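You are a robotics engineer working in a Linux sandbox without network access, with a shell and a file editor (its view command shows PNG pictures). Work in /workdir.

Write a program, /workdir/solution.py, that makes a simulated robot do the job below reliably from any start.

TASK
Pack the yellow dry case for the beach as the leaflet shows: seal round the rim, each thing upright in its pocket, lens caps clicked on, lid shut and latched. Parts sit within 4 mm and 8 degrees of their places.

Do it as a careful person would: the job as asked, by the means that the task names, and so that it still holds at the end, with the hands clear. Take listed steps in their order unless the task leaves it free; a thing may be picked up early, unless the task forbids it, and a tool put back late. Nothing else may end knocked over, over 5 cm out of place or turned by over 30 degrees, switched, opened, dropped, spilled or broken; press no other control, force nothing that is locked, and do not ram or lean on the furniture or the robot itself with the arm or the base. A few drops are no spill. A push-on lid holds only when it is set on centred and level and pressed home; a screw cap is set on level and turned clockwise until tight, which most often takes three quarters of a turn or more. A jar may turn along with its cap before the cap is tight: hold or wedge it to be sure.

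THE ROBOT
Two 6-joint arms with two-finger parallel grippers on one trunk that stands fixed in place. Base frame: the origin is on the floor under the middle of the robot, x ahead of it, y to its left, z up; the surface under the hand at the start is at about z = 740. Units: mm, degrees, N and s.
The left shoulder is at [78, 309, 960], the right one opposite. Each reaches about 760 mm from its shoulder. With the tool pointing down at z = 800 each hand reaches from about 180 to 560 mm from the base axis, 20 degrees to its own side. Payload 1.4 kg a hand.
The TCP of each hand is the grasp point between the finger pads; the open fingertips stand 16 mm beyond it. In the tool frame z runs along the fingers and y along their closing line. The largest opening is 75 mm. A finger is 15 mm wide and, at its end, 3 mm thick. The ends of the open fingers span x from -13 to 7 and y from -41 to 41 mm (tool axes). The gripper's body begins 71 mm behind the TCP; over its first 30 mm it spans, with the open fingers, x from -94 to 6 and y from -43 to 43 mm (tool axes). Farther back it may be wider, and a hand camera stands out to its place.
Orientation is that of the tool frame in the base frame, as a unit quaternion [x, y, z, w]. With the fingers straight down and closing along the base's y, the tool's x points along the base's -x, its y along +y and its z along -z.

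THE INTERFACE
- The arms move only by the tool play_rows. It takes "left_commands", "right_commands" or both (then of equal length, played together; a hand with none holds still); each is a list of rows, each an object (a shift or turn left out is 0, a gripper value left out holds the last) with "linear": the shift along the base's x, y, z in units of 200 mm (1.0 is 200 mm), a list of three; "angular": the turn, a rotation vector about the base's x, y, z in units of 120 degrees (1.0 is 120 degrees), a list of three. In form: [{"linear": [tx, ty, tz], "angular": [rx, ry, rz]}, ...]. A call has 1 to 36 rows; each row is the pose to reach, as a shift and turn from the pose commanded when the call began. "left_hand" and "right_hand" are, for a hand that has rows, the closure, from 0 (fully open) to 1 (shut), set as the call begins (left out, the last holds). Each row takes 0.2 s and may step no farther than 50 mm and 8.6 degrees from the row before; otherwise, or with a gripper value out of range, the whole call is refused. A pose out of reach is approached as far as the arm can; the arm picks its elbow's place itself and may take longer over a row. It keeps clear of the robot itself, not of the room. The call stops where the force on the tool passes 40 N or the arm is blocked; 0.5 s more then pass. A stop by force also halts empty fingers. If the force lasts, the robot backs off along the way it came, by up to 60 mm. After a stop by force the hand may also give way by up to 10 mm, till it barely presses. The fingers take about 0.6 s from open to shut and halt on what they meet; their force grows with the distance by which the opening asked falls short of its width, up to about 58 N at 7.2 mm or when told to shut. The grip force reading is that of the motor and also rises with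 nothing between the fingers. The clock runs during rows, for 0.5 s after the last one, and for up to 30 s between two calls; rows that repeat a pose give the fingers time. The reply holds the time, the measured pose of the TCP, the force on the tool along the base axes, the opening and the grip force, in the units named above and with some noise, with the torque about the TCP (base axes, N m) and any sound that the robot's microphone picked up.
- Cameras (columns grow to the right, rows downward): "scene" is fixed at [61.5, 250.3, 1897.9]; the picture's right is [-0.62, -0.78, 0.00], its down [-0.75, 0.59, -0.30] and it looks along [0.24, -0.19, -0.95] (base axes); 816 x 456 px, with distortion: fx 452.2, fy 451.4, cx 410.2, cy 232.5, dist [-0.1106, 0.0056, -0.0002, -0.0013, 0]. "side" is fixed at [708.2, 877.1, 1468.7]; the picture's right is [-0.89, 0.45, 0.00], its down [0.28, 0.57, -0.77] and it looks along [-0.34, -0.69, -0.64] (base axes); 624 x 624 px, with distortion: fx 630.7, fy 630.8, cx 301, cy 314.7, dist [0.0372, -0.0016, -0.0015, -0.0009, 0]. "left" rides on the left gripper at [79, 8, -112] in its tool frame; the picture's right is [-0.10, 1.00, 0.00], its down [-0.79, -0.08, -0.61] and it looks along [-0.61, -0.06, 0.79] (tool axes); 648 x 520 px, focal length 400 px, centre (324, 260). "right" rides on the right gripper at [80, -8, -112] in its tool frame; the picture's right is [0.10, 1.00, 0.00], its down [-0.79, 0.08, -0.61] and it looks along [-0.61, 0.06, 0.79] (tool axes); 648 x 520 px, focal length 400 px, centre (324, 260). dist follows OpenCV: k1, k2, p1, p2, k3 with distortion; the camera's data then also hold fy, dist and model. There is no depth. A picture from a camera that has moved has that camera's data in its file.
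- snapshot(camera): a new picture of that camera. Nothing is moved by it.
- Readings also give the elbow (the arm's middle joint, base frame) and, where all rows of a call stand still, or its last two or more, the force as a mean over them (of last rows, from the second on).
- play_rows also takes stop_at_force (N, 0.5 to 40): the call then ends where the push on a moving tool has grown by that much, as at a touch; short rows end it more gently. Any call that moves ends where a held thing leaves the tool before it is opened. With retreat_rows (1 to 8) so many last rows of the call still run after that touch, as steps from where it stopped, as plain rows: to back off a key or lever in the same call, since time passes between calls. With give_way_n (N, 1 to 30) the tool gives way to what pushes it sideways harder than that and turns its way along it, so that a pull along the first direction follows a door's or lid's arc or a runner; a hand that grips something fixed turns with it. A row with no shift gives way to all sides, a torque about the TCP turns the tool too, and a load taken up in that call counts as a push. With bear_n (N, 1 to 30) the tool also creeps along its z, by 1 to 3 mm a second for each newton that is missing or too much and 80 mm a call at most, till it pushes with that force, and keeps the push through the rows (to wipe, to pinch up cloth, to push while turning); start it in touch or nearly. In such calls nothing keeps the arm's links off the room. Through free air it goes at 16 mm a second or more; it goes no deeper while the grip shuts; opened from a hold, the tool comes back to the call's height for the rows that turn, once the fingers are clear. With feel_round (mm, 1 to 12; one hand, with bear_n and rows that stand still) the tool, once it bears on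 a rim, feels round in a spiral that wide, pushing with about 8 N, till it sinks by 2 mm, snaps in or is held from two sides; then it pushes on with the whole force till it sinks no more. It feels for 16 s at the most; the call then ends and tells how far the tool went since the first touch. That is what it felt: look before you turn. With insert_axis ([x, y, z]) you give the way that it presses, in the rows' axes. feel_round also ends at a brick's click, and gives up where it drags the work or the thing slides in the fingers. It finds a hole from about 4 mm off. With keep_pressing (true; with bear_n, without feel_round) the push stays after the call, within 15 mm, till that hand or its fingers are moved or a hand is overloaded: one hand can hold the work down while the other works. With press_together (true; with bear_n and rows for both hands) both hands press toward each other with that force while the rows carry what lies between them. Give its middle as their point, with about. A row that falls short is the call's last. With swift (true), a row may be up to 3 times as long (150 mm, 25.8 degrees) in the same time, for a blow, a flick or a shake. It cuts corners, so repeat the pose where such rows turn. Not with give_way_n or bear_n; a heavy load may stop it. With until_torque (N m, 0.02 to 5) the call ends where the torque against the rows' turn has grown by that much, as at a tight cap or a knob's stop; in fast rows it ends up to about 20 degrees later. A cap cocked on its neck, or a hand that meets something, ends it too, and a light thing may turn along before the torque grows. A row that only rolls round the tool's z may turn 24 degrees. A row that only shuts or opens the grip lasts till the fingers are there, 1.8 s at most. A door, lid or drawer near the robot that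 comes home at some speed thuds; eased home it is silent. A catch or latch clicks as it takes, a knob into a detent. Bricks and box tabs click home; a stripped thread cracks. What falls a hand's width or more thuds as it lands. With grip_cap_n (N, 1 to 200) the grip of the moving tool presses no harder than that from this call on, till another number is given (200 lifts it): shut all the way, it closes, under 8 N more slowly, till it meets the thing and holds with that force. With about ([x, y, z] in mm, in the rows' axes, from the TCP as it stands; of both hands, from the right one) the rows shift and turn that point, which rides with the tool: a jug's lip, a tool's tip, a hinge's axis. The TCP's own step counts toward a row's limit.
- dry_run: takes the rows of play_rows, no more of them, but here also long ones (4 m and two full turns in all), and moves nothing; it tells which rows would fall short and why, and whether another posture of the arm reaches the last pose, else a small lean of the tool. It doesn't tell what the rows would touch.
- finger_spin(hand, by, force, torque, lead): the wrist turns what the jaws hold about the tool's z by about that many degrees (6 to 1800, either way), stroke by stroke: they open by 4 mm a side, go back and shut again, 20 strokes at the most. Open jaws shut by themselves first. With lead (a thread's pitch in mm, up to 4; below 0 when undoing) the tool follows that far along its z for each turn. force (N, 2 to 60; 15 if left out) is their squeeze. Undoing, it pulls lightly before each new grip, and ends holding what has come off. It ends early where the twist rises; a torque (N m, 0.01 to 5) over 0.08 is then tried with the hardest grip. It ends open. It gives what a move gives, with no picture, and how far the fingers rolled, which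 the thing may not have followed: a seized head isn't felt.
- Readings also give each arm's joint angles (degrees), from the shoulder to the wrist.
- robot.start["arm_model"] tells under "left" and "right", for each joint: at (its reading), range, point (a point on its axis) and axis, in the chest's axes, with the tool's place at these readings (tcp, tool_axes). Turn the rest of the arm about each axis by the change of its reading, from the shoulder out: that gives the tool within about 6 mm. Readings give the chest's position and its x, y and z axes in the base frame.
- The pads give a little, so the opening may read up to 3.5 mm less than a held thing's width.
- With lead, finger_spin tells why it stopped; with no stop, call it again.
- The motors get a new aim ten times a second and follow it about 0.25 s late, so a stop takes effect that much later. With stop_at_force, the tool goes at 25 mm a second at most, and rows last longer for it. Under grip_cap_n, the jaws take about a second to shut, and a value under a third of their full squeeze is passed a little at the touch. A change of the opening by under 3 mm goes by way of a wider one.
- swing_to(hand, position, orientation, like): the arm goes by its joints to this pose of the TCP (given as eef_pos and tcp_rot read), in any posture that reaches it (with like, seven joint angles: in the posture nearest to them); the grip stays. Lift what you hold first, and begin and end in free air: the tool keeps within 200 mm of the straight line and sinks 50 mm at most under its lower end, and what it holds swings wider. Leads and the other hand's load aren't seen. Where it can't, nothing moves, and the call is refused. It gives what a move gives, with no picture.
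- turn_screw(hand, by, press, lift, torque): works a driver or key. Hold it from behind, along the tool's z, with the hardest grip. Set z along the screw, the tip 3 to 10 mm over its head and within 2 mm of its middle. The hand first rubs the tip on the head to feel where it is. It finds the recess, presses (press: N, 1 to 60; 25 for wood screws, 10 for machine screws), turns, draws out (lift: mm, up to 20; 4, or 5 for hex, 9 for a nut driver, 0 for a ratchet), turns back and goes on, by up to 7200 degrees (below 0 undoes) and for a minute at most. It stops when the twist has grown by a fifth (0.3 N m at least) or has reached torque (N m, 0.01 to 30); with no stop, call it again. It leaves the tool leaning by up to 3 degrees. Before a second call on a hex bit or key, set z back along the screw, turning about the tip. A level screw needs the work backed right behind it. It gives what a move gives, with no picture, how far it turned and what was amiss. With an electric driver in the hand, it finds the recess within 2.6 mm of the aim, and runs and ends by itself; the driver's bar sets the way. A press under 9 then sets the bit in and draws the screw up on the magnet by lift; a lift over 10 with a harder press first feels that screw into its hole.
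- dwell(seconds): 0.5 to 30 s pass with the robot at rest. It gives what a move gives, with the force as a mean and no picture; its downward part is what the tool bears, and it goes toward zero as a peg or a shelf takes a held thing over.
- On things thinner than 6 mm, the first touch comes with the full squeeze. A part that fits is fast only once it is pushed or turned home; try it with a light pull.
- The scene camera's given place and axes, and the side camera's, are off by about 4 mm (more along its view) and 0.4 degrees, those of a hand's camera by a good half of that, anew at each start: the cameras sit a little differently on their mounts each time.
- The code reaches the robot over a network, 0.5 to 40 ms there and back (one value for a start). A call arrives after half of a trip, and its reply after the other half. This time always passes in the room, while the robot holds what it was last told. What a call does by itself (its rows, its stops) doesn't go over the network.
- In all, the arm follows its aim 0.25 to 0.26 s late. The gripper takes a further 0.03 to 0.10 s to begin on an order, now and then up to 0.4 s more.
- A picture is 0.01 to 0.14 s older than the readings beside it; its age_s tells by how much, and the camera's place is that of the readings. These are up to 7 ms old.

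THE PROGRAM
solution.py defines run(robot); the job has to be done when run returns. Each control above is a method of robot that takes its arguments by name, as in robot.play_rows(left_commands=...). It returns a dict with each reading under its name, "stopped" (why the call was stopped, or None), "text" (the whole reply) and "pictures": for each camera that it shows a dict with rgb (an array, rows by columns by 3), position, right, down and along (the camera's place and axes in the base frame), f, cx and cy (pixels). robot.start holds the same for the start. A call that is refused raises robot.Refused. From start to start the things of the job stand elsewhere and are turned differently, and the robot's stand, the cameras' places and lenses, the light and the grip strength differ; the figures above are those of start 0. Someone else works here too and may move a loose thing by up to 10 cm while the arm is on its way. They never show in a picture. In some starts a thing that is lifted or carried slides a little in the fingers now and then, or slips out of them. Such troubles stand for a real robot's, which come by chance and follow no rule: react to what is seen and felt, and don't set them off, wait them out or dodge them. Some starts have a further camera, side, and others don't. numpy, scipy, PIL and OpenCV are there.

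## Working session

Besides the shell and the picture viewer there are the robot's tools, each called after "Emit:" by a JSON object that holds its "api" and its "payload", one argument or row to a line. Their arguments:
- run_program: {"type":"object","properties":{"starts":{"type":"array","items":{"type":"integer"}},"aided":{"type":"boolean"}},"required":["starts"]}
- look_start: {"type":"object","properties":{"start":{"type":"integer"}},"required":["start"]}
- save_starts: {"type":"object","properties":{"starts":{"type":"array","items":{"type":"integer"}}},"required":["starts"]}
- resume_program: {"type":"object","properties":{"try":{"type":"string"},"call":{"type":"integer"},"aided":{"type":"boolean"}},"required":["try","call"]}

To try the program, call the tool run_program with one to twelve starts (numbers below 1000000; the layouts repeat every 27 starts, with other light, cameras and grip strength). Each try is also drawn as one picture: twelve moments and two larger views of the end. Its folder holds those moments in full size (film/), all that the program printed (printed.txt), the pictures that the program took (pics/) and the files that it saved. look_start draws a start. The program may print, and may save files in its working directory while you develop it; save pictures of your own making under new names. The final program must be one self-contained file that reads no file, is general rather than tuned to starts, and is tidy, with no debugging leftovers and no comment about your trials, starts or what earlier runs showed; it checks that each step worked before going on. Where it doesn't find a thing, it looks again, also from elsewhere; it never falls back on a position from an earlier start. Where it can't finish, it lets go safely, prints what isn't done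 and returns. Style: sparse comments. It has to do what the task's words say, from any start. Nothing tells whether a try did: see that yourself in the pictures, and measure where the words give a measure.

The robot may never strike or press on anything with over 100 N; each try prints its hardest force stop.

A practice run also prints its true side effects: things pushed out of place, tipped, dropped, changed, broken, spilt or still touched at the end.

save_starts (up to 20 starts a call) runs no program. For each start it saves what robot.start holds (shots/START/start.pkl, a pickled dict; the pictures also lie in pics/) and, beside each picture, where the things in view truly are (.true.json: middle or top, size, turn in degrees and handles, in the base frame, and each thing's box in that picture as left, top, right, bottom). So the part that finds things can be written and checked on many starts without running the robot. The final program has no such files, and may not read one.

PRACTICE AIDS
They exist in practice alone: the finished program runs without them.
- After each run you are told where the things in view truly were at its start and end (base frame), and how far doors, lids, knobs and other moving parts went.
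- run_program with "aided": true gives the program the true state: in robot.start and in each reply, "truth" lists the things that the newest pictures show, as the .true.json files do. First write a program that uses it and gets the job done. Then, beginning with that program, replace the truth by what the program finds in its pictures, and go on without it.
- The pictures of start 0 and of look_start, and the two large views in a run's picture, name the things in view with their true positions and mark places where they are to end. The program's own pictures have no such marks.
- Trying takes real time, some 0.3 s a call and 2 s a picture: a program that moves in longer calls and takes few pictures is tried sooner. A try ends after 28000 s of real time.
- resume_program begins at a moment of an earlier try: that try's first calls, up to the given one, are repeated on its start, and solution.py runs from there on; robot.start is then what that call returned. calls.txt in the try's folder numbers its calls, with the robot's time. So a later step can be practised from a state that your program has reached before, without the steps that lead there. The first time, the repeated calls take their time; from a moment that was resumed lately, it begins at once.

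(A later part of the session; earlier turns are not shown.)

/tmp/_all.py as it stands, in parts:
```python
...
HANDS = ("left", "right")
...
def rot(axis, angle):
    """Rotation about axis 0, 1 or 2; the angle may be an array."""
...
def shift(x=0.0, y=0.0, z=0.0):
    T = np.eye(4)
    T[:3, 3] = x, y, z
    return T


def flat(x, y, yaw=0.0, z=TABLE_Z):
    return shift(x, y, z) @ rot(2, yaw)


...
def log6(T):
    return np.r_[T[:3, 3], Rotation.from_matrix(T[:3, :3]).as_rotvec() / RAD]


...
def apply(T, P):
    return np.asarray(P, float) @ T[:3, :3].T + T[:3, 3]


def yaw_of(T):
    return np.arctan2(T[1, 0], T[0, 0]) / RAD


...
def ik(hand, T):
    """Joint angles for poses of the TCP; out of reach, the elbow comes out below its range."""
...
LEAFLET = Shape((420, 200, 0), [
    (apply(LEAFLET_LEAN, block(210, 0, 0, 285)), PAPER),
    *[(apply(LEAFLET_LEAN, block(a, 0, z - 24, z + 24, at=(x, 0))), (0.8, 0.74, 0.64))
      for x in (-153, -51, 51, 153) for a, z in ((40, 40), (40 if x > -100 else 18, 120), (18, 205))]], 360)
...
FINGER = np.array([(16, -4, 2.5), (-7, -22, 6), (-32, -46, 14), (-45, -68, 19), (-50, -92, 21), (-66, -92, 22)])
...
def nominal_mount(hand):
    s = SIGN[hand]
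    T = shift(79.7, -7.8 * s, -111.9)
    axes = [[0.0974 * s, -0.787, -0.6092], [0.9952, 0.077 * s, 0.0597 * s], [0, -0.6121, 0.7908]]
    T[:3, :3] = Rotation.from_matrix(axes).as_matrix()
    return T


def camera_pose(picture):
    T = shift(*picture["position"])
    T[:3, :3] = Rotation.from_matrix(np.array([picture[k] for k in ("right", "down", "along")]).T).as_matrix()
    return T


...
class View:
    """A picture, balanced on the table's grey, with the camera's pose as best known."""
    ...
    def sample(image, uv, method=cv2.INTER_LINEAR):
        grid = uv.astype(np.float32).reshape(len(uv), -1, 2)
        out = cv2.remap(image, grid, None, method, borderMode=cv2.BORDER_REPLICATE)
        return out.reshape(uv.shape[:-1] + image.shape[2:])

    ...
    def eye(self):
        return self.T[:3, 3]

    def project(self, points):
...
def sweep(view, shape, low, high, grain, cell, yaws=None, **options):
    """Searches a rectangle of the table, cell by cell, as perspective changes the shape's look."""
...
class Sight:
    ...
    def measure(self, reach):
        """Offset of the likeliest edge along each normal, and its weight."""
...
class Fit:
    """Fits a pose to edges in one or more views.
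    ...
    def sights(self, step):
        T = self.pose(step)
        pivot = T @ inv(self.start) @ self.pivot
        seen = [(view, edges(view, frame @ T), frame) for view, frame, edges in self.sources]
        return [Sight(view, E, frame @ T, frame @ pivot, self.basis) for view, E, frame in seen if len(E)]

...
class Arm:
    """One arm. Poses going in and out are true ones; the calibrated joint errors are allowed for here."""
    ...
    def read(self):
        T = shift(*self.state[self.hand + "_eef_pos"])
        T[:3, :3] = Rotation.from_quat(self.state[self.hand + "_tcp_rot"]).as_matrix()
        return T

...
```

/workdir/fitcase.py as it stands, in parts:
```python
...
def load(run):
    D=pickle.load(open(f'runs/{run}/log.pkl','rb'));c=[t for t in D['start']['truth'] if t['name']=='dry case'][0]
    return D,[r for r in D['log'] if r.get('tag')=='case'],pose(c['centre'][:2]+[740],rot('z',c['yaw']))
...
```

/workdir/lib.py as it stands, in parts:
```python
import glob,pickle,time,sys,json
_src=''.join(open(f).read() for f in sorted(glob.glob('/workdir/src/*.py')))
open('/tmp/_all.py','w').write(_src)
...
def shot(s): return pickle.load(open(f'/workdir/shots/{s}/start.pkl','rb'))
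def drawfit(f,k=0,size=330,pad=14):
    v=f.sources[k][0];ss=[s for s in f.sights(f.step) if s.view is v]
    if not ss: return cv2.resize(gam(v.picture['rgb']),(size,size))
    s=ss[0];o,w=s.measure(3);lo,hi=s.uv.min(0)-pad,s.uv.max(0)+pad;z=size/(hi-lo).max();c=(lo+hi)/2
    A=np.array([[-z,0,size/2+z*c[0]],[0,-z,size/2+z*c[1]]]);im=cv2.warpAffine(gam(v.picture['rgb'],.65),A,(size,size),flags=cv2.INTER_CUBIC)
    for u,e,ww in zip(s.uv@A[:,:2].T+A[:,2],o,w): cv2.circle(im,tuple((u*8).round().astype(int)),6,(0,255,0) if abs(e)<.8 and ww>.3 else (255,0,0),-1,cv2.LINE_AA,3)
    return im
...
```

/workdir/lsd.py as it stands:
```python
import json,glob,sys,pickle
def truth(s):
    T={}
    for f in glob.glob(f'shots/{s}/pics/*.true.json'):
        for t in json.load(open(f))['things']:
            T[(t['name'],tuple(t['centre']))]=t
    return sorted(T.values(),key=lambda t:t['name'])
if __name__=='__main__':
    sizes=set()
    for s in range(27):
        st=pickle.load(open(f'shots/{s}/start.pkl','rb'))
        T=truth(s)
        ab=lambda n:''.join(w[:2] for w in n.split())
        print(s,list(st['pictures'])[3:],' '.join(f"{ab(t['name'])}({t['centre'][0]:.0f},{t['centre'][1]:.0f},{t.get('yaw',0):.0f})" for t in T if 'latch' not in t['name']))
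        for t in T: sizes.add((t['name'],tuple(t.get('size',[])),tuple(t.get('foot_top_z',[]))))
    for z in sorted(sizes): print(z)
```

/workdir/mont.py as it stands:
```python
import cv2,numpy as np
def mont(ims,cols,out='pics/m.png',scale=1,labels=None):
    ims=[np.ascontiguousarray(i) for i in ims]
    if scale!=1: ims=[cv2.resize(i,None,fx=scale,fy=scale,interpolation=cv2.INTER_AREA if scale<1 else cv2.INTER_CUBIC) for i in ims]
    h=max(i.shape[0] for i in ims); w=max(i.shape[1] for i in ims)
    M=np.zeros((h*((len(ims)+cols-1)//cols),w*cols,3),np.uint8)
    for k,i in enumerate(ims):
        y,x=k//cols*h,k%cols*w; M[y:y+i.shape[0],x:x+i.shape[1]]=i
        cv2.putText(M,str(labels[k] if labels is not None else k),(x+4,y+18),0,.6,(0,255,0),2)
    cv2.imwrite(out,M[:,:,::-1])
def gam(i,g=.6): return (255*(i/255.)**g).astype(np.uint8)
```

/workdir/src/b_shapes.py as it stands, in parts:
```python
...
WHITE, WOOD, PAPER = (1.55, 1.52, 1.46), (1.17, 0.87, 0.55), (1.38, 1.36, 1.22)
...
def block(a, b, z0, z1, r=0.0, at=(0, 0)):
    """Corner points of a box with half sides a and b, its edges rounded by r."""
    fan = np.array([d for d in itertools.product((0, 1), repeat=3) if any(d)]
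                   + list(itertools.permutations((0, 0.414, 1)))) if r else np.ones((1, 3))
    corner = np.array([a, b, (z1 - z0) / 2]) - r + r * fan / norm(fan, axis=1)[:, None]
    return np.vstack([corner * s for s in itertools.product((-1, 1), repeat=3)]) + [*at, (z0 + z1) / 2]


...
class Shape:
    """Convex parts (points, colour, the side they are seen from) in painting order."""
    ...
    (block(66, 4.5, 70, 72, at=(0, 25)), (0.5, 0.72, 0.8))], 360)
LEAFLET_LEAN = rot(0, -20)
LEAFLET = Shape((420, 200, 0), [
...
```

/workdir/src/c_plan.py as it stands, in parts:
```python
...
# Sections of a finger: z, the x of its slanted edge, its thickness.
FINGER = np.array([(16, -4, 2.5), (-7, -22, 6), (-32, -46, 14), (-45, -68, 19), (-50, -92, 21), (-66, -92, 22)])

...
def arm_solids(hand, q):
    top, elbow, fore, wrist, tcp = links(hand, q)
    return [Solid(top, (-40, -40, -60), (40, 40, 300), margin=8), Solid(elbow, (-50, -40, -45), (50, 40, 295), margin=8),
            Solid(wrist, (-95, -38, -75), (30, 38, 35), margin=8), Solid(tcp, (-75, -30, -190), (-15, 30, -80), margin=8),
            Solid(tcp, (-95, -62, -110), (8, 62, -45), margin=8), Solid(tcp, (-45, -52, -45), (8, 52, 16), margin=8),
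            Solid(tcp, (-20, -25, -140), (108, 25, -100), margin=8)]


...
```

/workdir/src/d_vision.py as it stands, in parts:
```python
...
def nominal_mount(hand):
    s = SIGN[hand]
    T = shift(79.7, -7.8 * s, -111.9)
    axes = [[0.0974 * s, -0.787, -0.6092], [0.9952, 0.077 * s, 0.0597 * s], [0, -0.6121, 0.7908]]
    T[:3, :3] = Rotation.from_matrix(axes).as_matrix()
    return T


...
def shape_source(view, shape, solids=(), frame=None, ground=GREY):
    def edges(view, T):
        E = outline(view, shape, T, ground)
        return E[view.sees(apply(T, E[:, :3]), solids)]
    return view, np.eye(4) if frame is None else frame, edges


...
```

View /workdir/pics/m.png

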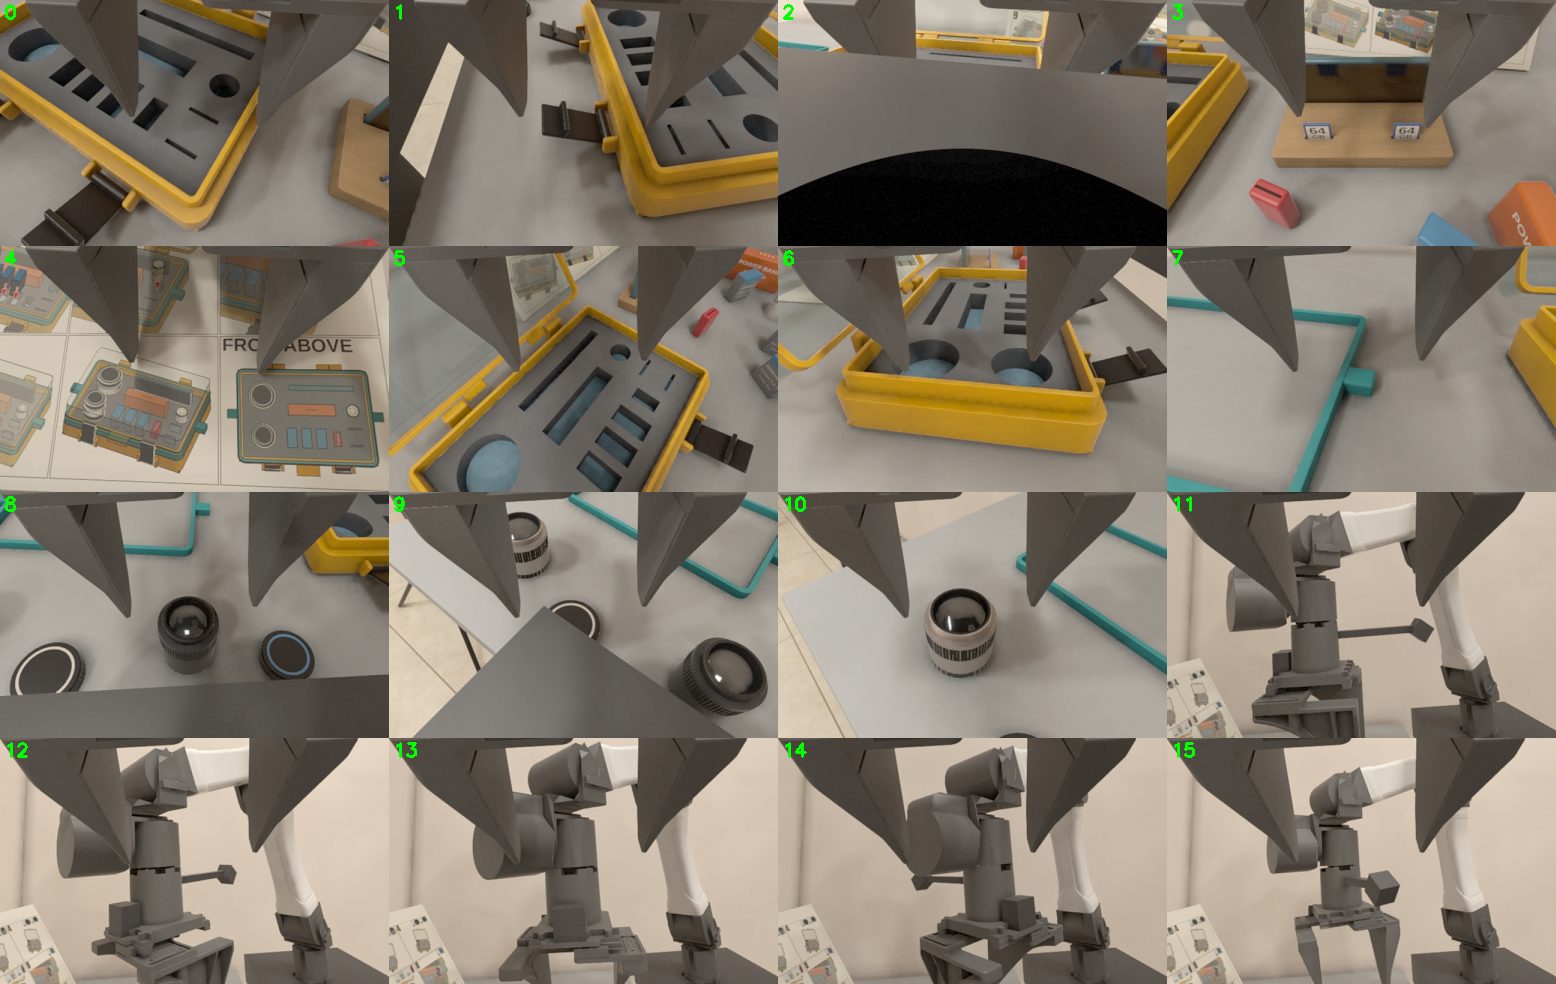

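```bash
cd /workdir && cat > t.py <<'E'
from lib import *
ims=[]
for h in HANDS:
    A=np.mean([(lambda p:p/np.percentile(p,80))(shot(s)['pictures'][h]['rgb'].astype(float)) for s in range(27)],0)
    p=shot(0)['pictures'][h];m=nominal_mount(h);v=View(p,m,m,75)
    im=cv2.resize(gam((A*200).clip(0,255))[190:400,110:540],None,fx=3.5,fy=3.5,interpolation=cv2.INTER_CUBIC)
    for s in(-1,1):
        for P in ([(6,s*(37.5+t),z) for z,e,t in FINGER],[(e,s*37.5,z) for z,e,t in FINGER],[(6,s*37.5,z) for z,e,t in FINGER]):
            for u in (v.project(P)+.5-(110,190))*3.5: cv2.circle(im,tuple(u.astype(int)),3,(255,0,0),-1)
    ims.append(im[::-1,::-1])
L=pickle.load(open('runs/004_start0/log.pkl','rb'));c,p=list(L[11]['pictures'].items())[0];print(c)
ims[1]=cv2.resize(gam(p['rgb'],.5)[190:400,110:540],None,fx=3.5,fy=3.5,interpolation=cv2.INTER_CUBIC)[::-1,::-1]
mont(ims,1,scale=.8)
E
python3 t.py
```

```text
left
```

View /workdir/pics/m.png

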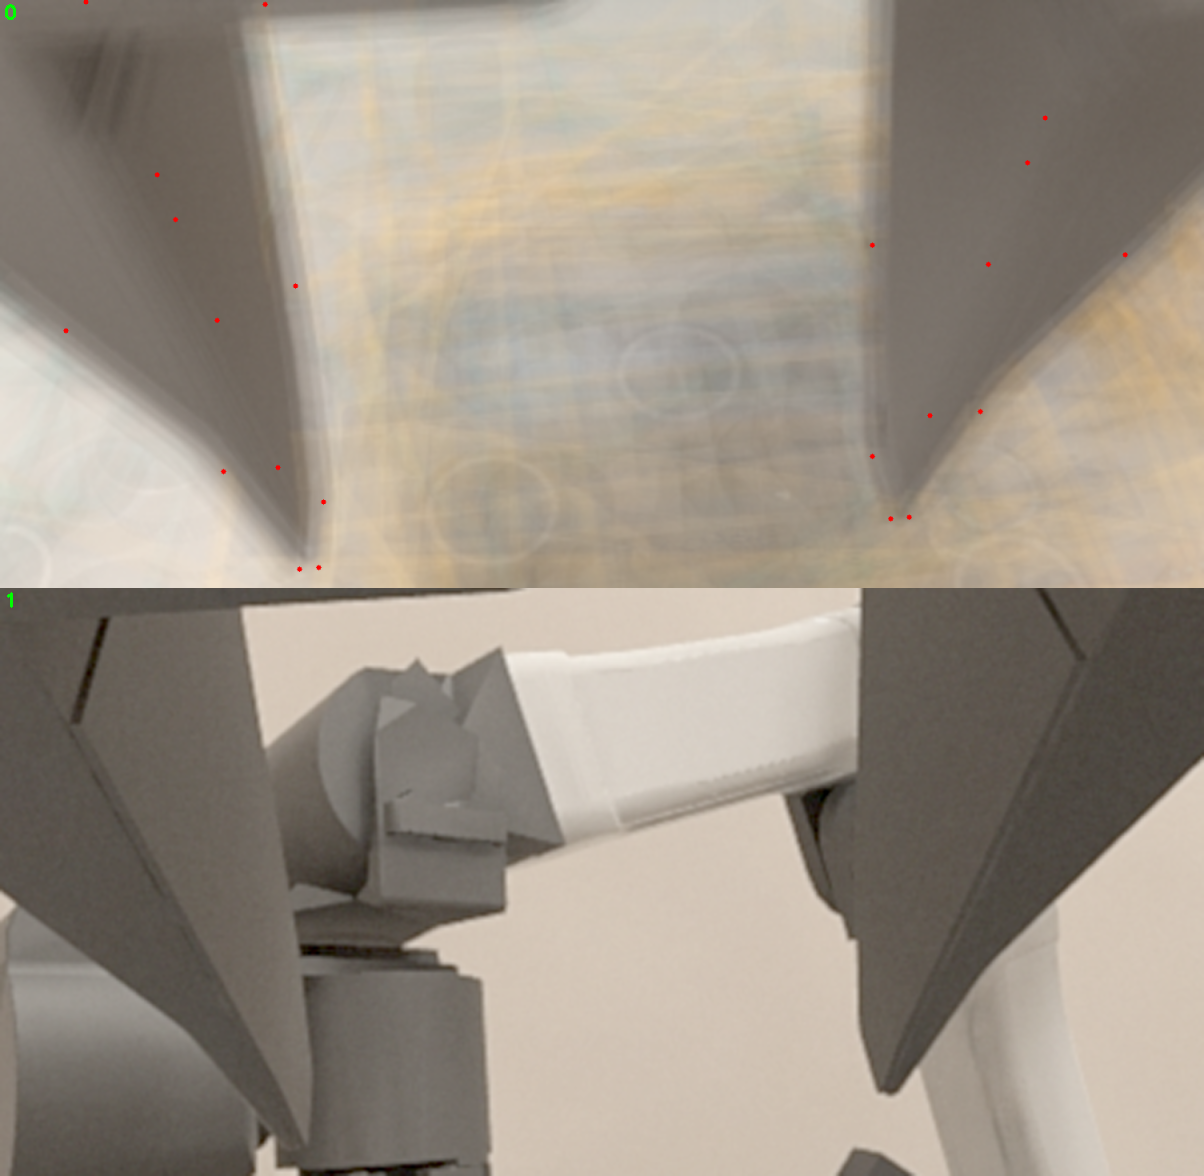

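```bash
cd /workdir && cat > t.py <<'E'
from lib import *
from scipy.optimize import least_squares
def poly(p): return np.array([(p[0],0,-38),(p[1],0,0),(p[2],0,15.5),(p[3],p[4],15.5),(p[5],p[6],-8),(p[7],p[8],-36)])
def fe(p,op):
    rows=[];O=poly(p)
    for s in(-1,1):
        for k in(0,1,3,4):
            a,b=(O[k:k+2]+(0,op/2,0))*(1,s,1)
            rows+=[[*(a+(b-a)*t),*(b-a)/norm(b-a),0,s*(1 if k>2 else -1),0,.6,.6,.6] for t in np.linspace(.08,.92,(20,8,0,14,20)[k])]
    return np.array(rows)
p=np.array([-52,-18,0,3.5,1.8,5.5,5.5,6,15.])
V=[]
for s in range(27):
    for h in HANDS:
        m=nominal_mount(h);V.append(View(shot(s)['pictures'][h],m,m,75))
for it in range(4):
    E=fe(p,75);F=[Fit([(v,np.eye(4),lambda v,T:E)],np.eye(4),[1.8]*3+[.2]*3,v.T) for v in V]
    M=[]
    for f in F:
        s=f.sights(f.step)[0];o,w=s.measure(5 if it<2 else 3);M.append((s.uv+o[:,None]*s.normal,s.normal,w,s.rate,f))
    def res(q):
        E=fe(q,75);R=[]
        for v,(uv,n,w,J,f) in zip(V,M):
            r=((uv-v.project(apply(f.T,E[:,:3])))*n).sum(1);r0=((uv-v.project(apply(f.T,E0[:,:3])))*n).sum(1);W=w/(1+(r0/(2 if it<2 else .7))**2)*2
            d=np.linalg.solve(J.T@(J*W[:,None])+np.eye(6),J.T@(W*r)-f.step);R+=[(r-J@d)*W**.5,d+f.step]
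        return np.r_[np.concatenate(R),(q-p)*.5]
    E0=E;p=least_squares(res,p).x
    S=np.array([f.step@f.basis for f in F]);print(p,'q',np.percentile([f.quality for f in F],[0,10,50]),S[::2].mean(0),S[1::2].mean(0),S.std(0))
print(S[:2]);mont([drawfit(f,size=500) for f in sorted(F,key=lambda f:f.quality)[:30:10]],3)
E
python3 t.py
```

```text
[-44.54 -21.12  -6.07   8.09   1.3    6.29   6.93   9.17  14.72] q [0.37 0.4  0.45] [ 0.02 -1.15 -2.88  0.05 -0.01 -0.  ] [-0.01 -0.55 -1.92  0.05 -0.   -0.02] [1.29 1.18 1.58 0.03 0.04 0.03]
[-44.82 -20.76  -8.93   7.63   2.     6.76   6.72  10.43  13.99] q [0.71 0.76 0.83] [ 0.18  1.21 -2.74 -0.11 -0.   -0.08] [-0.13  1.88 -2.15 -0.15  0.    0.07] [1.3  1.1  2.34 0.05 0.06 0.11]
[-44.88 -20.64  -8.76   7.56   2.01   6.63   6.77  10.28  14.07] q [0.73 0.78 0.87] [ 0.28  1.94 -3.14 -0.05 -0.04 -0.14] [-0.23  2.6  -2.58 -0.09  0.04  0.15] [1.31 1.07 2.39 0.06 0.07 0.17]
[-44.89 -20.61  -8.68   7.55   2.     6.59   6.79  10.22  14.13] q [0.72 0.78 0.86] [ 0.27  1.83 -3.05 -0.04 -0.03 -0.13] [-0.21  2.5  -2.49 -0.09  0.04  0.14] [1.31 1.07 2.39 0.06 0.07 0.16]
[[ 1.75  2.55 -2.11 -0.13  0.01 -0.17]
 [-0.81  1.76 -3.57 -0.03 -0.01  0.06]]
```

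View /workdir/pics/m.png

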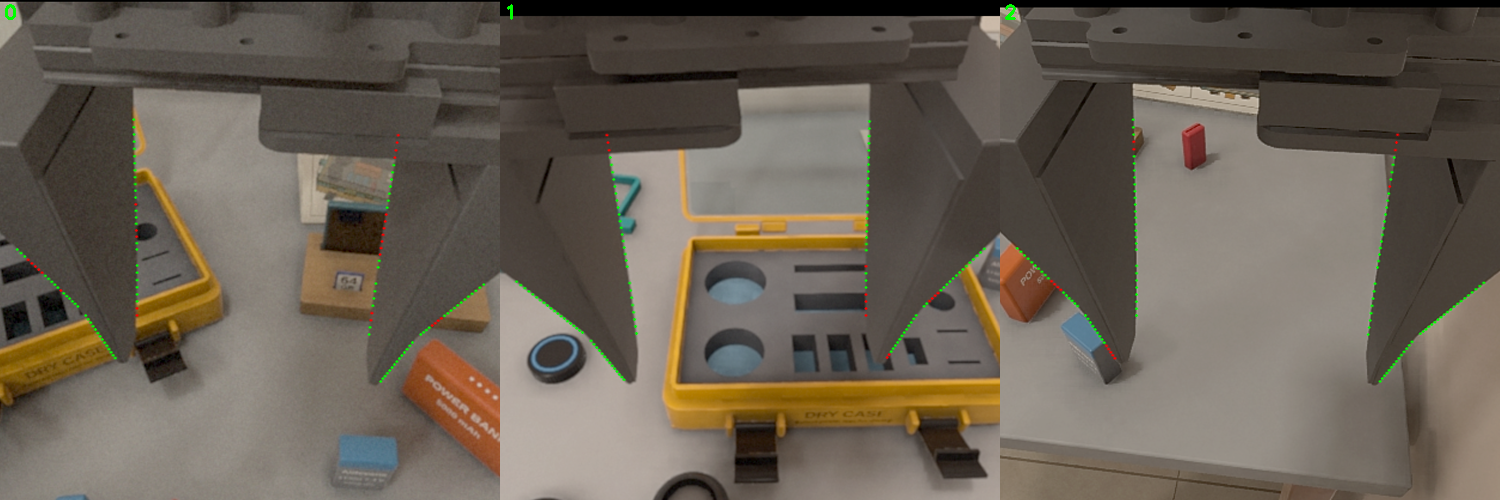

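```bash
cd /workdir && python3 - <<'E'
s=open('t.py').read()
s=s.replace("[(p[0],0,-38),(p[1],0,0),(p[2],0,15.5),(p[3],p[4],15.5),(p[5],p[6],-8),(p[7],p[8],-36)]","[(p[0],p[9],-22),(p[1],p[10],15.5),(p[2],p[10],15.5),(p[3],p[4],15.5),(p[5],p[6],-8),(p[7],p[8],-36)]")
s=s.replace("[-52,-18,0,3.5,1.8,5.5,5.5,6,15.]","[-37,-11,4,4,2.7,4.5,7,6,15.,.7,.7]").replace("range(4)","range(5)").replace("(q-p)*.5","(q-p)*.2")
s=s.replace("print(S[:2]);","print(S[:2],np.diag(F[0].covariance)**.5);")
s+='''
L=pickle.load(open('runs/005_start0/log.pkl','rb'));print(type(L),type(L[0]),list(L[0])[:8] if isinstance(L[0],dict) else [type(x) for x in L[0]])
'''
open('t.py','w').write(s)
E
python3 t.py | tail -5; cat dev/e1.py | head -40
```

```text
[-45.19  -7.9   19.37   4.75   3.59   3.44   8.86   3.16  20.92   2.72   0.07] q [0.68 0.75 0.84] [-0.15 -0.19 -0.56  0.    0.03  0.12] [ 0.21  0.56  0.1  -0.02 -0.03 -0.13] [1.36 1.22 2.45 0.04 0.06 0.17]
[-45.2   -7.94  19.36   4.73   3.6    3.44   8.86   3.2   20.88   2.72   0.08] q [0.68 0.75 0.84] [-0.15 -0.19 -0.53  0.01  0.03  0.11] [ 0.21  0.55  0.13 -0.   -0.03 -0.12] [1.36 1.21 2.45 0.04 0.06 0.16]
[-45.21  -7.96  19.36   4.72   3.61   3.44   8.86   3.2   20.88   2.73   0.08] q [0.68 0.75 0.85] [-0.15 -0.19 -0.53  0.01  0.03  0.11] [ 0.21  0.55  0.13 -0.   -0.03 -0.12] [1.36 1.21 2.45 0.04 0.06 0.16]
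[[ 1.39  0.6   0.54 -0.05  0.06  0.03]
 [-0.35 -0.34 -0.86  0.03 -0.08 -0.14]] [0.49 0.35 0.29 0.16 0.17 0.1 ]
def run(robot):
    x=X(robot); rng=np.random.default_rng(1)
    c=[t for t in robot.start['truth'] if t['name']=='dry case'][0]
    C=pose(c['centre'][:2]+[740],rot('z',c['yaw']))
    park={'left':pose((300,450,1020),tool(30,30)),'right':pose((300,-400,1020),tool(-20,30))}
    for h in park: x.joint(h,park[h])
    x.snap('scene')
    for h in park:
        s=1 if h=='left' else -1
        n=0
        while n<24:
            p=(C@[rng.uniform(-170,170),rng.uniform(-130,30),rng.uniform(85,190),1])[:3]
            az=np.arctan2(p[1]-300*s,p[0]-60)/RAD
            T=pose(p,tool(az+rng.uniform(-105,105),rng.uniform(-15,30),rng.uniform(-15,15)))
            cam=T@[80,0,-112,1]
            if not okq(ik(h,T),5) or cam[0]<210 or cam[2]<900 or (inv(C)@cam)[1]>90: continue
            v=inv(T@inv(readT(robot.start,h))@camT(robot.start['pictures'][h]))@C@[0,0,40,1]
            u=v[:2]/v[2]*400+[324,260]
            if not(180<u[0]<470 and 40<u[1]<230): continue
            if n==0: x.joint(h,pose(p*[1,1,0]+[-40,0,960],tool(az,25)))
            x.joint(h,T); x.snap(h,'case'); n+=1
        x.joint(h,pose(p*[1,1,0]+[-40,0,960],tool(az,25)))
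        x.joint(h,park[h])
    if GR:
      for h in park:
        x.joint(h,pose((450,300 if h=='left' else -300,1250),tool(0,75)))
        for g in (75,60,45,30,15,0):
            x.rows(h,[x.cmd[h]]*4,g); x.snap(h,'sil')
      x.joint('right',pose((340,-180,950),tool(0,0)),75)
      x.joint('left',lookpose((360,-180,1000),330,-90,55,170),75)
      for y,g in ((0,75),(-45,75),(-85,75),(-85,0),(0,0),(90,0),(90,75)):
        x.joint('right',pose((340,-180,950),tool(y,0)),g); x.rows('right',[x.cmd['right']]*3); x.snap('left','other')
    x.save()
GR=1Traceback (most recent call last):
  File "/workdir/t.py", line 31, in <module>
    L=pickle.load(open('runs/005_start0/log.pkl','rb'));print(type(L),type(L[0]),list(L[0])[:8] if isinstance(L[0],dict) else [type(x) for x in L[0]])
                                                                           ~^^^
KeyError: 0
```

```bash
cd /workdir && cat > t2.py <<'E'
from lib import *
L=pickle.load(open('runs/005_start0/log.pkl','rb'));print(list(L));e=L['log'][-12];print({k:(list(v) if isinstance(v,dict) else type(v)) for k,v in e.items()} if isinstance(e,dict) else [type(x) for x in e])
E
python3 t2.py; grep -n "def snap" -A6 dev/mv0.py
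```

```text
['start', 'log']
{'stopped': <class 'NoneType'>, 'text': <class 'str'>, 't': <class 'float'>, 'left_eef_pos': <class 'list'>, 'left_tcp_rot': <class 'list'>, 'left_wrist_force': <class 'list'>, 'left_mean force': <class 'list'>, 'left_torque': <class 'list'>, 'left_grip_width': <class 'float'>, 'left_grip_force': <class 'float'>, 'left_joint angles': <class 'list'>, 'left_elbow': <class 'list'>, 'right_eef_pos': <class 'list'>, 'right_tcp_rot': <class 'list'>, 'right_wrist_force': <class 'list'>, 'right_mean force': <class 'list'>, 'right_torque': <class 'list'>, 'right_grip_width': <class 'float'>, 'right_grip_force': <class 'float'>, 'right_joint angles': <class 'list'>, 'right_elbow': <class 'list'>, "right joints allow a turn about the tool's z of": <class 'list'>, 'chest position': <class 'list'>, 'chest axes': <class 'list'>, 'truth': <class 'list'>, 'pictures': <class 'list'>, 'kind': <class 'str'>, 'hand': <class 'str'>, 'cmd': <class 'numpy.ndarray'>, 'kw': []}
27:    def snap(s,c,tag=''):
28-        r=s.r.snapshot(camera=c); s.log.append(dict(s.last,kind='pic',cam=c,tag=tag,pic=r['pictures'][c],pictures=None,truth=r.get('truth'))); return r['pictures'][c]
29-    def save(s): pickle.dump(dict(start=s.r.start,log=s.log),open('log.pkl','wb'))
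```

```bash
cd /workdir && cat > t2.py <<'E'
from lib import *
from scipy.optimize import least_squares
L=pickle.load(open('runs/005_start0/log.pkl','rb'))
G=[[View(e['pic'],nominal_mount(h),nominal_mount(h),e[h+'_grip_width']) for e in L['log'] if e.get('tag')=='sil' and e['cam']==h][:4] for h in HANDS]
OP=[[e[h+'_grip_width'] for e in L['log'] if e.get('tag')=='sil' and e['cam']==h][:4] for h in HANDS];print(OP)
for s in range(1,27):
    for h in HANDS:
        m=nominal_mount(h);G.append([View(shot(s)['pictures'][h],m,m,75)]);OP.append([75])
def fe(p,op):
    rows=[];O=p.reshape(-1,3)
    for s in(-1,1):
        for k,n in((0,16),(1,9),(3,14),(4,20)):
            a,b=(O[k:k+2]+(0,op/2,0))*(1,s,1)
            rows+=[[*(a+(b-a)*t),*(b-a)/norm(b-a),0,s*(1 if k>2 else -1),0,.6,.6,.6] for t in np.linspace(.1,.9,n)]
    return np.array(rows)
p=np.array([(-41,1,-22),(-10,.7,15.5),(4,.7,15.5),(4.7,3.6,15.5),(3.5,8.8,-8),(3.5,20.8,-36)]).ravel()
for it in range(4):
    F=[Fit([(v,np.eye(4),lambda v,T,E=fe(p,o):E) for v,o in zip(g,op)],np.eye(4),[1.4,1.4,2.5]+[.2]*3,g[0].T) for g,op in zip(G,OP)]
    M=[]
    for f in F:
        m=[]
        for s in f.sights(f.step):
            o,w=s.measure(4);m.append((s.uv+o[:,None]*s.normal,s.normal,2*w/(1+(o/(2 if it<2 else .7))**2)*(4 if len(f.sources)>1 else 1),s.rate))
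        M.append([np.concatenate(x) for x in zip(*m)])
    def res(q):
        R=[];C={}
        for g,op,f,(uv,n,W,J) in zip(G,OP,F,M):
            for o in op:
                if o not in C: C[o]=fe(q,o)
            r=((uv-np.vstack([v.project(apply(f.T,C[o][:,:3])) for v,o in zip(g,op)]))*n).sum(1)
            d=np.linalg.solve(J.T@(J*W[:,None])+np.eye(6),J.T@(W*r)-f.step);R+=[(r-J@d)*W**.5,d+f.step]
        return np.r_[np.concatenate(R),(q-p)*.2]
    p=least_squares(res,p,max_nfev=4).x
    S=np.array([f.step@f.basis for f in F]);print(p.round(1).tolist(),'q',np.percentile([f.quality for f in F],[0,10,50]),S[::2].mean(0),S[1::2].mean(0),S.std(0))
print(S[:2],[(lambda f:f.step@f.basis)(Fit([(g[0],np.eye(4),lambda v,T:fe(p,75))],np.eye(4),[1.4,1.4,2.5]+[.2]*3,g[0].T)) for g in G[:2]])
mont([drawfit(F[0],k,size=500) for k in(0,3)],3)
E
python3 t2.py
```

```text
[[75.0, 60.0, 45.0, 30.0], [75.0, 60.0, 45.0, 30.0]]
[-43.3, 1.4, -27.2, -8.8, -0.1, 12.7, -1.9, 0.2, 16.8, 5.8, 2.7, 15.4, 5.8, 7.5, -11.6, 6.1, 17.8, -37.0] q [0.63 0.67 0.74] [-0.18  0.22 -1.22  0.04  0.02  0.05] [ 0.23  0.91 -0.44  0.02 -0.02 -0.08] [1.3  1.17 2.41 0.05 0.07 0.12]
[-44.3, 1.7, -28.2, -9.9, -0.1, 11.2, -2.3, 0.2, 16.7, 5.7, 2.7, 15.4, 5.9, 7.5, -11.8, 6.0, 17.9, -37.0] q [0.73 0.78 0.89] [ 0.03 -0.3  -0.68 -0.03  0.    0.  ] [ 0.03  0.39 -0.04 -0.06 -0.   -0.  ] [1.26 1.12 2.46 0.05 0.07 0.11]
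[-44.6, 1.8, -28.3, -11.2, -0.1, 9.7, -2.6, 0.2, 16.9, 5.7, 2.8, 15.4, 5.9, 7.5, -11.8, 6.0, 17.9, -37.0] q [0.73 0.79 0.9 ] [ 0.04 -0.34 -0.39  0.01  0.    0.01] [ 0.02  0.36  0.22 -0.03 -0.   -0.01] [1.26 1.12 2.46 0.05 0.07 0.11]
[-44.7, 1.8, -28.4, -12.7, -0.1, 7.8, -2.7, 0.2, 17.3, 5.6, 2.8, 15.4, 5.9, 7.5, -11.8, 6.0, 17.9, -37.0] q [0.75 0.79 0.9 ] [ 0.04 -0.34 -0.36  0.01  0.    0.01] [ 0.01  0.36  0.25 -0.02  0.   -0.01] [1.26 1.12 2.46 0.05 0.07 0.11]
[[ 1.55  0.39  0.52 -0.13  0.04 -0.08]
 [-0.63 -0.44 -0.94 -0.03 -0.03 -0.1 ]] [array([ 1.51,  0.47,  0.53, -0.08,  0.05, -0.08]), array([-0.56, -0.38, -0.94, -0.  , -0.05, -0.07])]
```

```bash
cd /workdir && cat > t.py <<'E'
from lib import *
for h in HANDS:
    M=[]
    for s in range(27):
        st=shot(s);a=Arm(None,h,st);M.append(log6(inv(nominal_mount(h))@inv(a.read)@camera_pose(st['pictures'][h])))
    print(h,np.mean(M,0),np.std(M,0),{shot(s)['pictures'][h]['f'] for s in range(0,27,5)})
ims=[]
for s in (0,2,4,13,15,16,19,21):
    st=shot(s)
    c='side' if 'side' in st['pictures'] and s<5 else 'scene'
    p=st['pictures']['scene'];v=View(p,camera_pose(p))
    f=sweep(v,LEAFLET,(480,-520),(900,200),8,400,np.arange(-111,-68,3));print(s,f[0][0],f[0][1][:2,3],yaw_of(f[0][1]))
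    p=st['pictures'][c];v=View(p,camera_pose(p));T=f[0][1]
    u=v.project(apply(T,(0,50,120)));z=380/(620*p['f']/norm(v.eye-T[:3,3]))
    A=np.array([[z,0,190-z*u[0]],[0,z,190-z*u[1]]]);im=cv2.warpAffine(gam(p['rgb']),A,(380,380),flags=cv2.INTER_CUBIC)
    for P,c,_ in LEAFLET.parts[:1]: cv2.polylines(im,[cv2.convexHull((v.project(apply(T,P))*z+A[:,2]).astype(np.int32))],True,(255,0,0))
    ims.append(im)
mont(ims,4)
E
python3 t.py
```

```text
left [ 0.05 -0.14  0.49  0.01  0.01  0.01] [0.34 0.24 0.2  0.06 0.06 0.07] {400.5}
right [-0.03  0.36 -0.23  0.    0.01  0.  ] [0.26 0.26 0.26 0.04 0.06 0.08] {400.5}
0 0.6036877632141113 [ 577. -236.] -90.0
2 0.7283419370651245 [ 707. -300.] -93.0
4 0.6914767622947693 [ 715. -172.] -99.0
13 0.7781543135643005 [ 667. -396.] -81.0
15 0.7160220742225647 [ 635. -364.] -87.0
16 0.6671298742294312 [ 779. -212.] -93.0
19 0.5607911348342896 [ 891. -100.] -87.0
21 0.6476140022277832 [ 699. -316.] -93.0
```

View /workdir/pics/m.png

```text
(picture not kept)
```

```bash
cd /workdir && cat > t.py <<'E'
from lib import *
from scipy.optimize import least_squares
D={4:('side',(715,-172,-99),(760,0),dict(TL=(781,141),TR=(962,43),BR=(1047,218),BL=(896,345))),
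16:('scene',(779,-212,-93),(380,380),dict(TR=(401,445),BR=(557,449),BL=(698,659),TL=(548,711))),
21:('scene',(699,-316,-93),(1140,380),dict(BR=(1255,491),BL=(1489,593),TL=(1433,678))),
2:('scene',(707,-300,-93),(380,0),dict(TL=(556,5),BL=(442,140),BR=(612,362)))}
O=[]
for s,(c,g,o,K) in D.items():
    st=shot(s);c='side' if 'side' in st['pictures'] and s<5 else 'scene'
    p=st['pictures'][c];v=View(p,camera_pose(p));T=flat(*g);u=v.project(apply(T,(0,50,120)));z=380/(620*p['f']/norm(v.eye-T[:3,3]))
    O.append((v,{k:(np.array(x)-o-190)/z+u for k,x in K.items()}))
def res(p): return np.concatenate([v.project(apply(flat(*p[3+3*i:6+3*i])@rot(0,-p[2]),(p[0]*(1 if k[1]=='R' else -1),0,p[1]*(k[0]=='T'))))-x for i,(v,K) in enumerate(O) for k,x in K.items()])
r=least_squares(res,np.r_[210,300,30,np.concatenate([d[1] for d in D.values()])]);p=r.x;print(p,r.fun.std())
ims=[]
for i in(0,1,3):
    x,z=np.meshgrid(np.arange(-220,220),np.arange(330,-10,-1));v=O[i][0]
    im=v.sample(v.image,v.project(apply(flat(*p[3+3*i:6+3*i])@rot(0,-p[2]),np.dstack([x,0*x,z]))));ims.append((im*150).clip(0,255).astype(np.uint8));print(np.percentile(im[30:-30,30:-30].reshape(-1,3),[15,80],axis=0))
mont(ims,3)
E
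python3 t.py
```

```text
[ 212.35  298.45   29.03  712.08 -151.74  -96.89  762.83 -230.41  -95.74  681.67 -316.17  -91.99  698.16 -303.76  -95.4 ] 1.862950476086849
[[0.63 0.6  0.5 ]
 [1.39 1.34 1.25]]
[[0.73 0.68 0.59]
 [1.45 1.38 1.28]]
[[0.69 0.63 0.55]
 [1.4  1.35 1.25]]
```

View /workdir/pics/m.png

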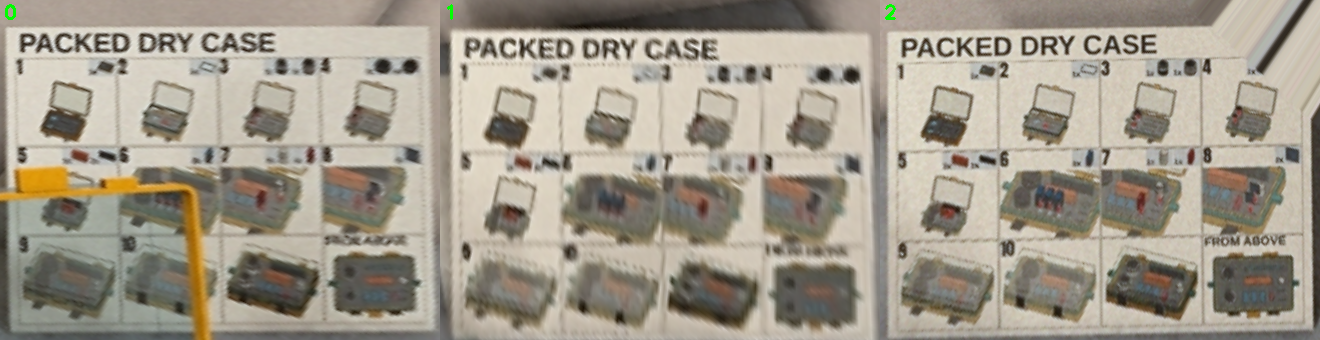

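```bash
cd /workdir && python3 - <<'E'
import re
def sub(f,a,b):
    s=open(f).read();assert a in s,(f,a);open(f,'w').write(s.replace(a,b))
s=open('src/b_shapes.py').read()
s=s[:s.index('LEAFLET_LEAN =')]+'''LEAFLET_LEAN = rot(0, -30)
LEAFLET_PRINT = [(-72, 285, 128, 8), (-152, 112, 20, 16), (-51, 128, 47, 29), (42, 128, 38, 31), (143, 128, 40, 31),
                 *[(x, z, a, b) for x in (-152, -51, 51, 152) for z, a, b in ((45, 40, 28), (203, 20, 16))]]
LEAFLET = Shape((424, 150, 0), [
    (apply(LEAFLET_LEAN, block(212, 0, 0, 298)), PAPER),
    *[(apply(LEAFLET_LEAN, block(a, 0, z - b, z + b, at=(x, 0))), (0.68, 0.63, 0.54))
      for x, z, a, b in LEAFLET_PRINT]], 360)
'''
open('src/b_shapes.py','w').write(s)
sub('src/c_plan.py','[(16, -4, 2.5), (-7, -22, 6), (-32, -46, 14), (-45, -68, 19), (-50, -92, 21), (-66, -92, 22)]','[(16, -5, 2.7), (-12, -30, 7.5), (-37, -53, 18), (-45, -68, 21), (-50, -92, 22), (-66, -92, 22)]')
sub('src/d_vision.py','T = shift(79.7, -7.8 * s, -111.9)','T = shift(79.53, -7.8 * s, -111.87 - 0.44 * s)')
open('src/d_vision.py','a').write('''

def finger_source(view, opening):
    border = np.array([(-44.7, 1.8, -28.4), (-12.7, -0.1, 7.8), (-2.7, 0.2, 17.3),
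                       (5.6, 2.8, 15.4), (5.9, 7.5, -11.8), (6, 17.9, -37)]) + (0, opening / 2, 0)
    rows = []
    for side, (k, count) in itertools.product((-1, 1), ((0, 16), (1, 9), (3, 14), (4, 20))):
        a, b = border[k:k + 2] * (1, side, 1)
        rows += [[*(a + (b - a) * t), *(b - a) / norm(b - a), 0, side * np.sign(k - 2), 0, 0.6, 0.6, 0.6]
                 for t in np.linspace(0.1, 0.9, count)]
    return view, view.T @ inv(view.mount), lambda *_: np.array(rows)
''')
E
cat > ed.py <<'E'
import glob
def sub(a,b,n=1):
    F=[f for f in sorted(glob.glob('/workdir/src/*.py')) if a in open(f).read()]
    assert len(F)==1 or (F and n!=1),(F,a[:70])
    for f in F:
        s=open(f).read();assert n!=1 or s.count(a)==1,(s.count(a),a[:70]);open(f,'w').write(s.replace(a,b))
def redef(name,new):
    """replaces a whole def/class, named by its first line's start"""
    F=[f for f in sorted(glob.glob('/workdir/src/*.py')) if '\n'+name in open(f).read()];assert len(F)==1,(F,name)
    L=open(F[0]).read().split('\n');I=[k for k,l in enumerate(L) if l.startswith(name)];assert len(I)==1,name
    i=I[0];ind=len(name)-len(name.lstrip());j=i+1
    while j<len(L) and (not L[j].strip() or len(L[j])-len(L[j].lstrip())>ind): j+=1
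    while not L[j-1].strip(): j-=1
    if not new: i-=1 if ind else 2
    open(F[0],'w').write('\n'.join(L[:i]+(new.strip('\n').split('\n') if new else [])+L[j:]))
E
cat > t.py <<'E'
from lib import *
ims=[]
for s in range(27):
    st=shot(s)
    p=st['pictures']['scene'];v=View(p,camera_pose(p));t=time.time()
    S=[x for h in HANDS for x in arm_solids(h,ik(h,Arm(None,h,st).read))]
    f=sweep(v,LEAFLET,(480,-520),(900,520),9,180,np.arange(-108,-70,4),solids=S);T=f[0][1]
    g=Fit([shape_source(v,LEAFLET,S)],T,(8,8,0,0,0,2));T=g.T
    print(s,round(f[0][0],2),round(f[1][0],2),T[:2,3].round(),round(yaw_of(T)),round(g.quality,2),round(time.time()-t,1),end=' | ')
    u=v.project(apply(T,(0,50,120)));z=200/(620*p['f']/norm(v.eye-T[:3,3]))
    A=np.array([[z,0,100-z*u[0]],[0,z,100-z*u[1]]]);im=cv2.warpAffine(gam(p['rgb']),A,(200,200),flags=cv2.INTER_CUBIC)
    for P,c,_ in LEAFLET.parts[:1]: cv2.polylines(im,[cv2.convexHull((v.project(apply(T,P))*z+A[:,2]).astype(np.int32))],True,(255,0,0))
    ims.append(im)
mont(ims,7)
E
python3 t.py
```

```text
0 0.67 0.52 [ 553. -248.] -94 0.63 0.8 | 1 0.67 0.6 [ 744. -379.] -93 0.73 0.7 | 2 0.65 0.54 [ 690. -308.] -94 0.66 0.7 | 3 0.74 0.61 [ 680. -187.] -99 0.63 0.8 | 4 0.65 0.5 [ 702. -153.] -97 0.65 0.8 | 5 0.77 0.63 [ 741. -301.] -93 0.63 1.0 | 6 0.73 0.55 [ 670. -210.] -97 0.64 1.0 | 7 0.73 0.61 [ 693. -332.] -91 0.67 0.9 | 8 0.62 0.51 [ 656. -192.] -90 0.67 0.7 | 9 0.73 0.59 [ 749. -232.] -96 0.64 0.8 | 10 0.72 0.53 [ 693. -425.] -90 0.61 1.1 | 11 0.71 0.6 [ 629. -383.] -87 0.64 1.0 | 12 0.73 0.59 [ 760. -204.] -96 0.66 1.0 | 13 0.76 0.66 [ 658. -393.] -83 0.63 0.9 | 14 0.66 0.59 [ 598. -305.] -99 0.71 0.8 | 15 0.62 0.56 [ 630. -367.] -87 0.72 0.9 | 16 0.7 0.58 [ 758. -228.] -96 0.67 0.8 | 17 0.75 0.57 [ 633. -179.] -92 0.65 0.7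 | 18 0.76 0.59 [ 650. -283.] -95 0.59 0.8 | 19 0.62 0.53 [ 584. -219.] -86 0.71 0.7 | 20 0.74 0.59 [ 580. -320.] -86 0.63 0.8 | 21 0.62 0.52 [ 682. -322.] -93 0.68 0.7 | 22 0.77 0.63 [ 650. -205.] -86 0.48 1.0 | 23 0.74 0.59 [ 718. -164.] -97 0.62 0.8 | 24 0.71 0.52 [ 681. -236.] -104 0.67 0.7 | 25 0.74 0.57 [ 693. -276.] -80 0.67 0.7 | 26 0.75 0.64 [ 742. -364.] -92 0.71 0.7 | 
```

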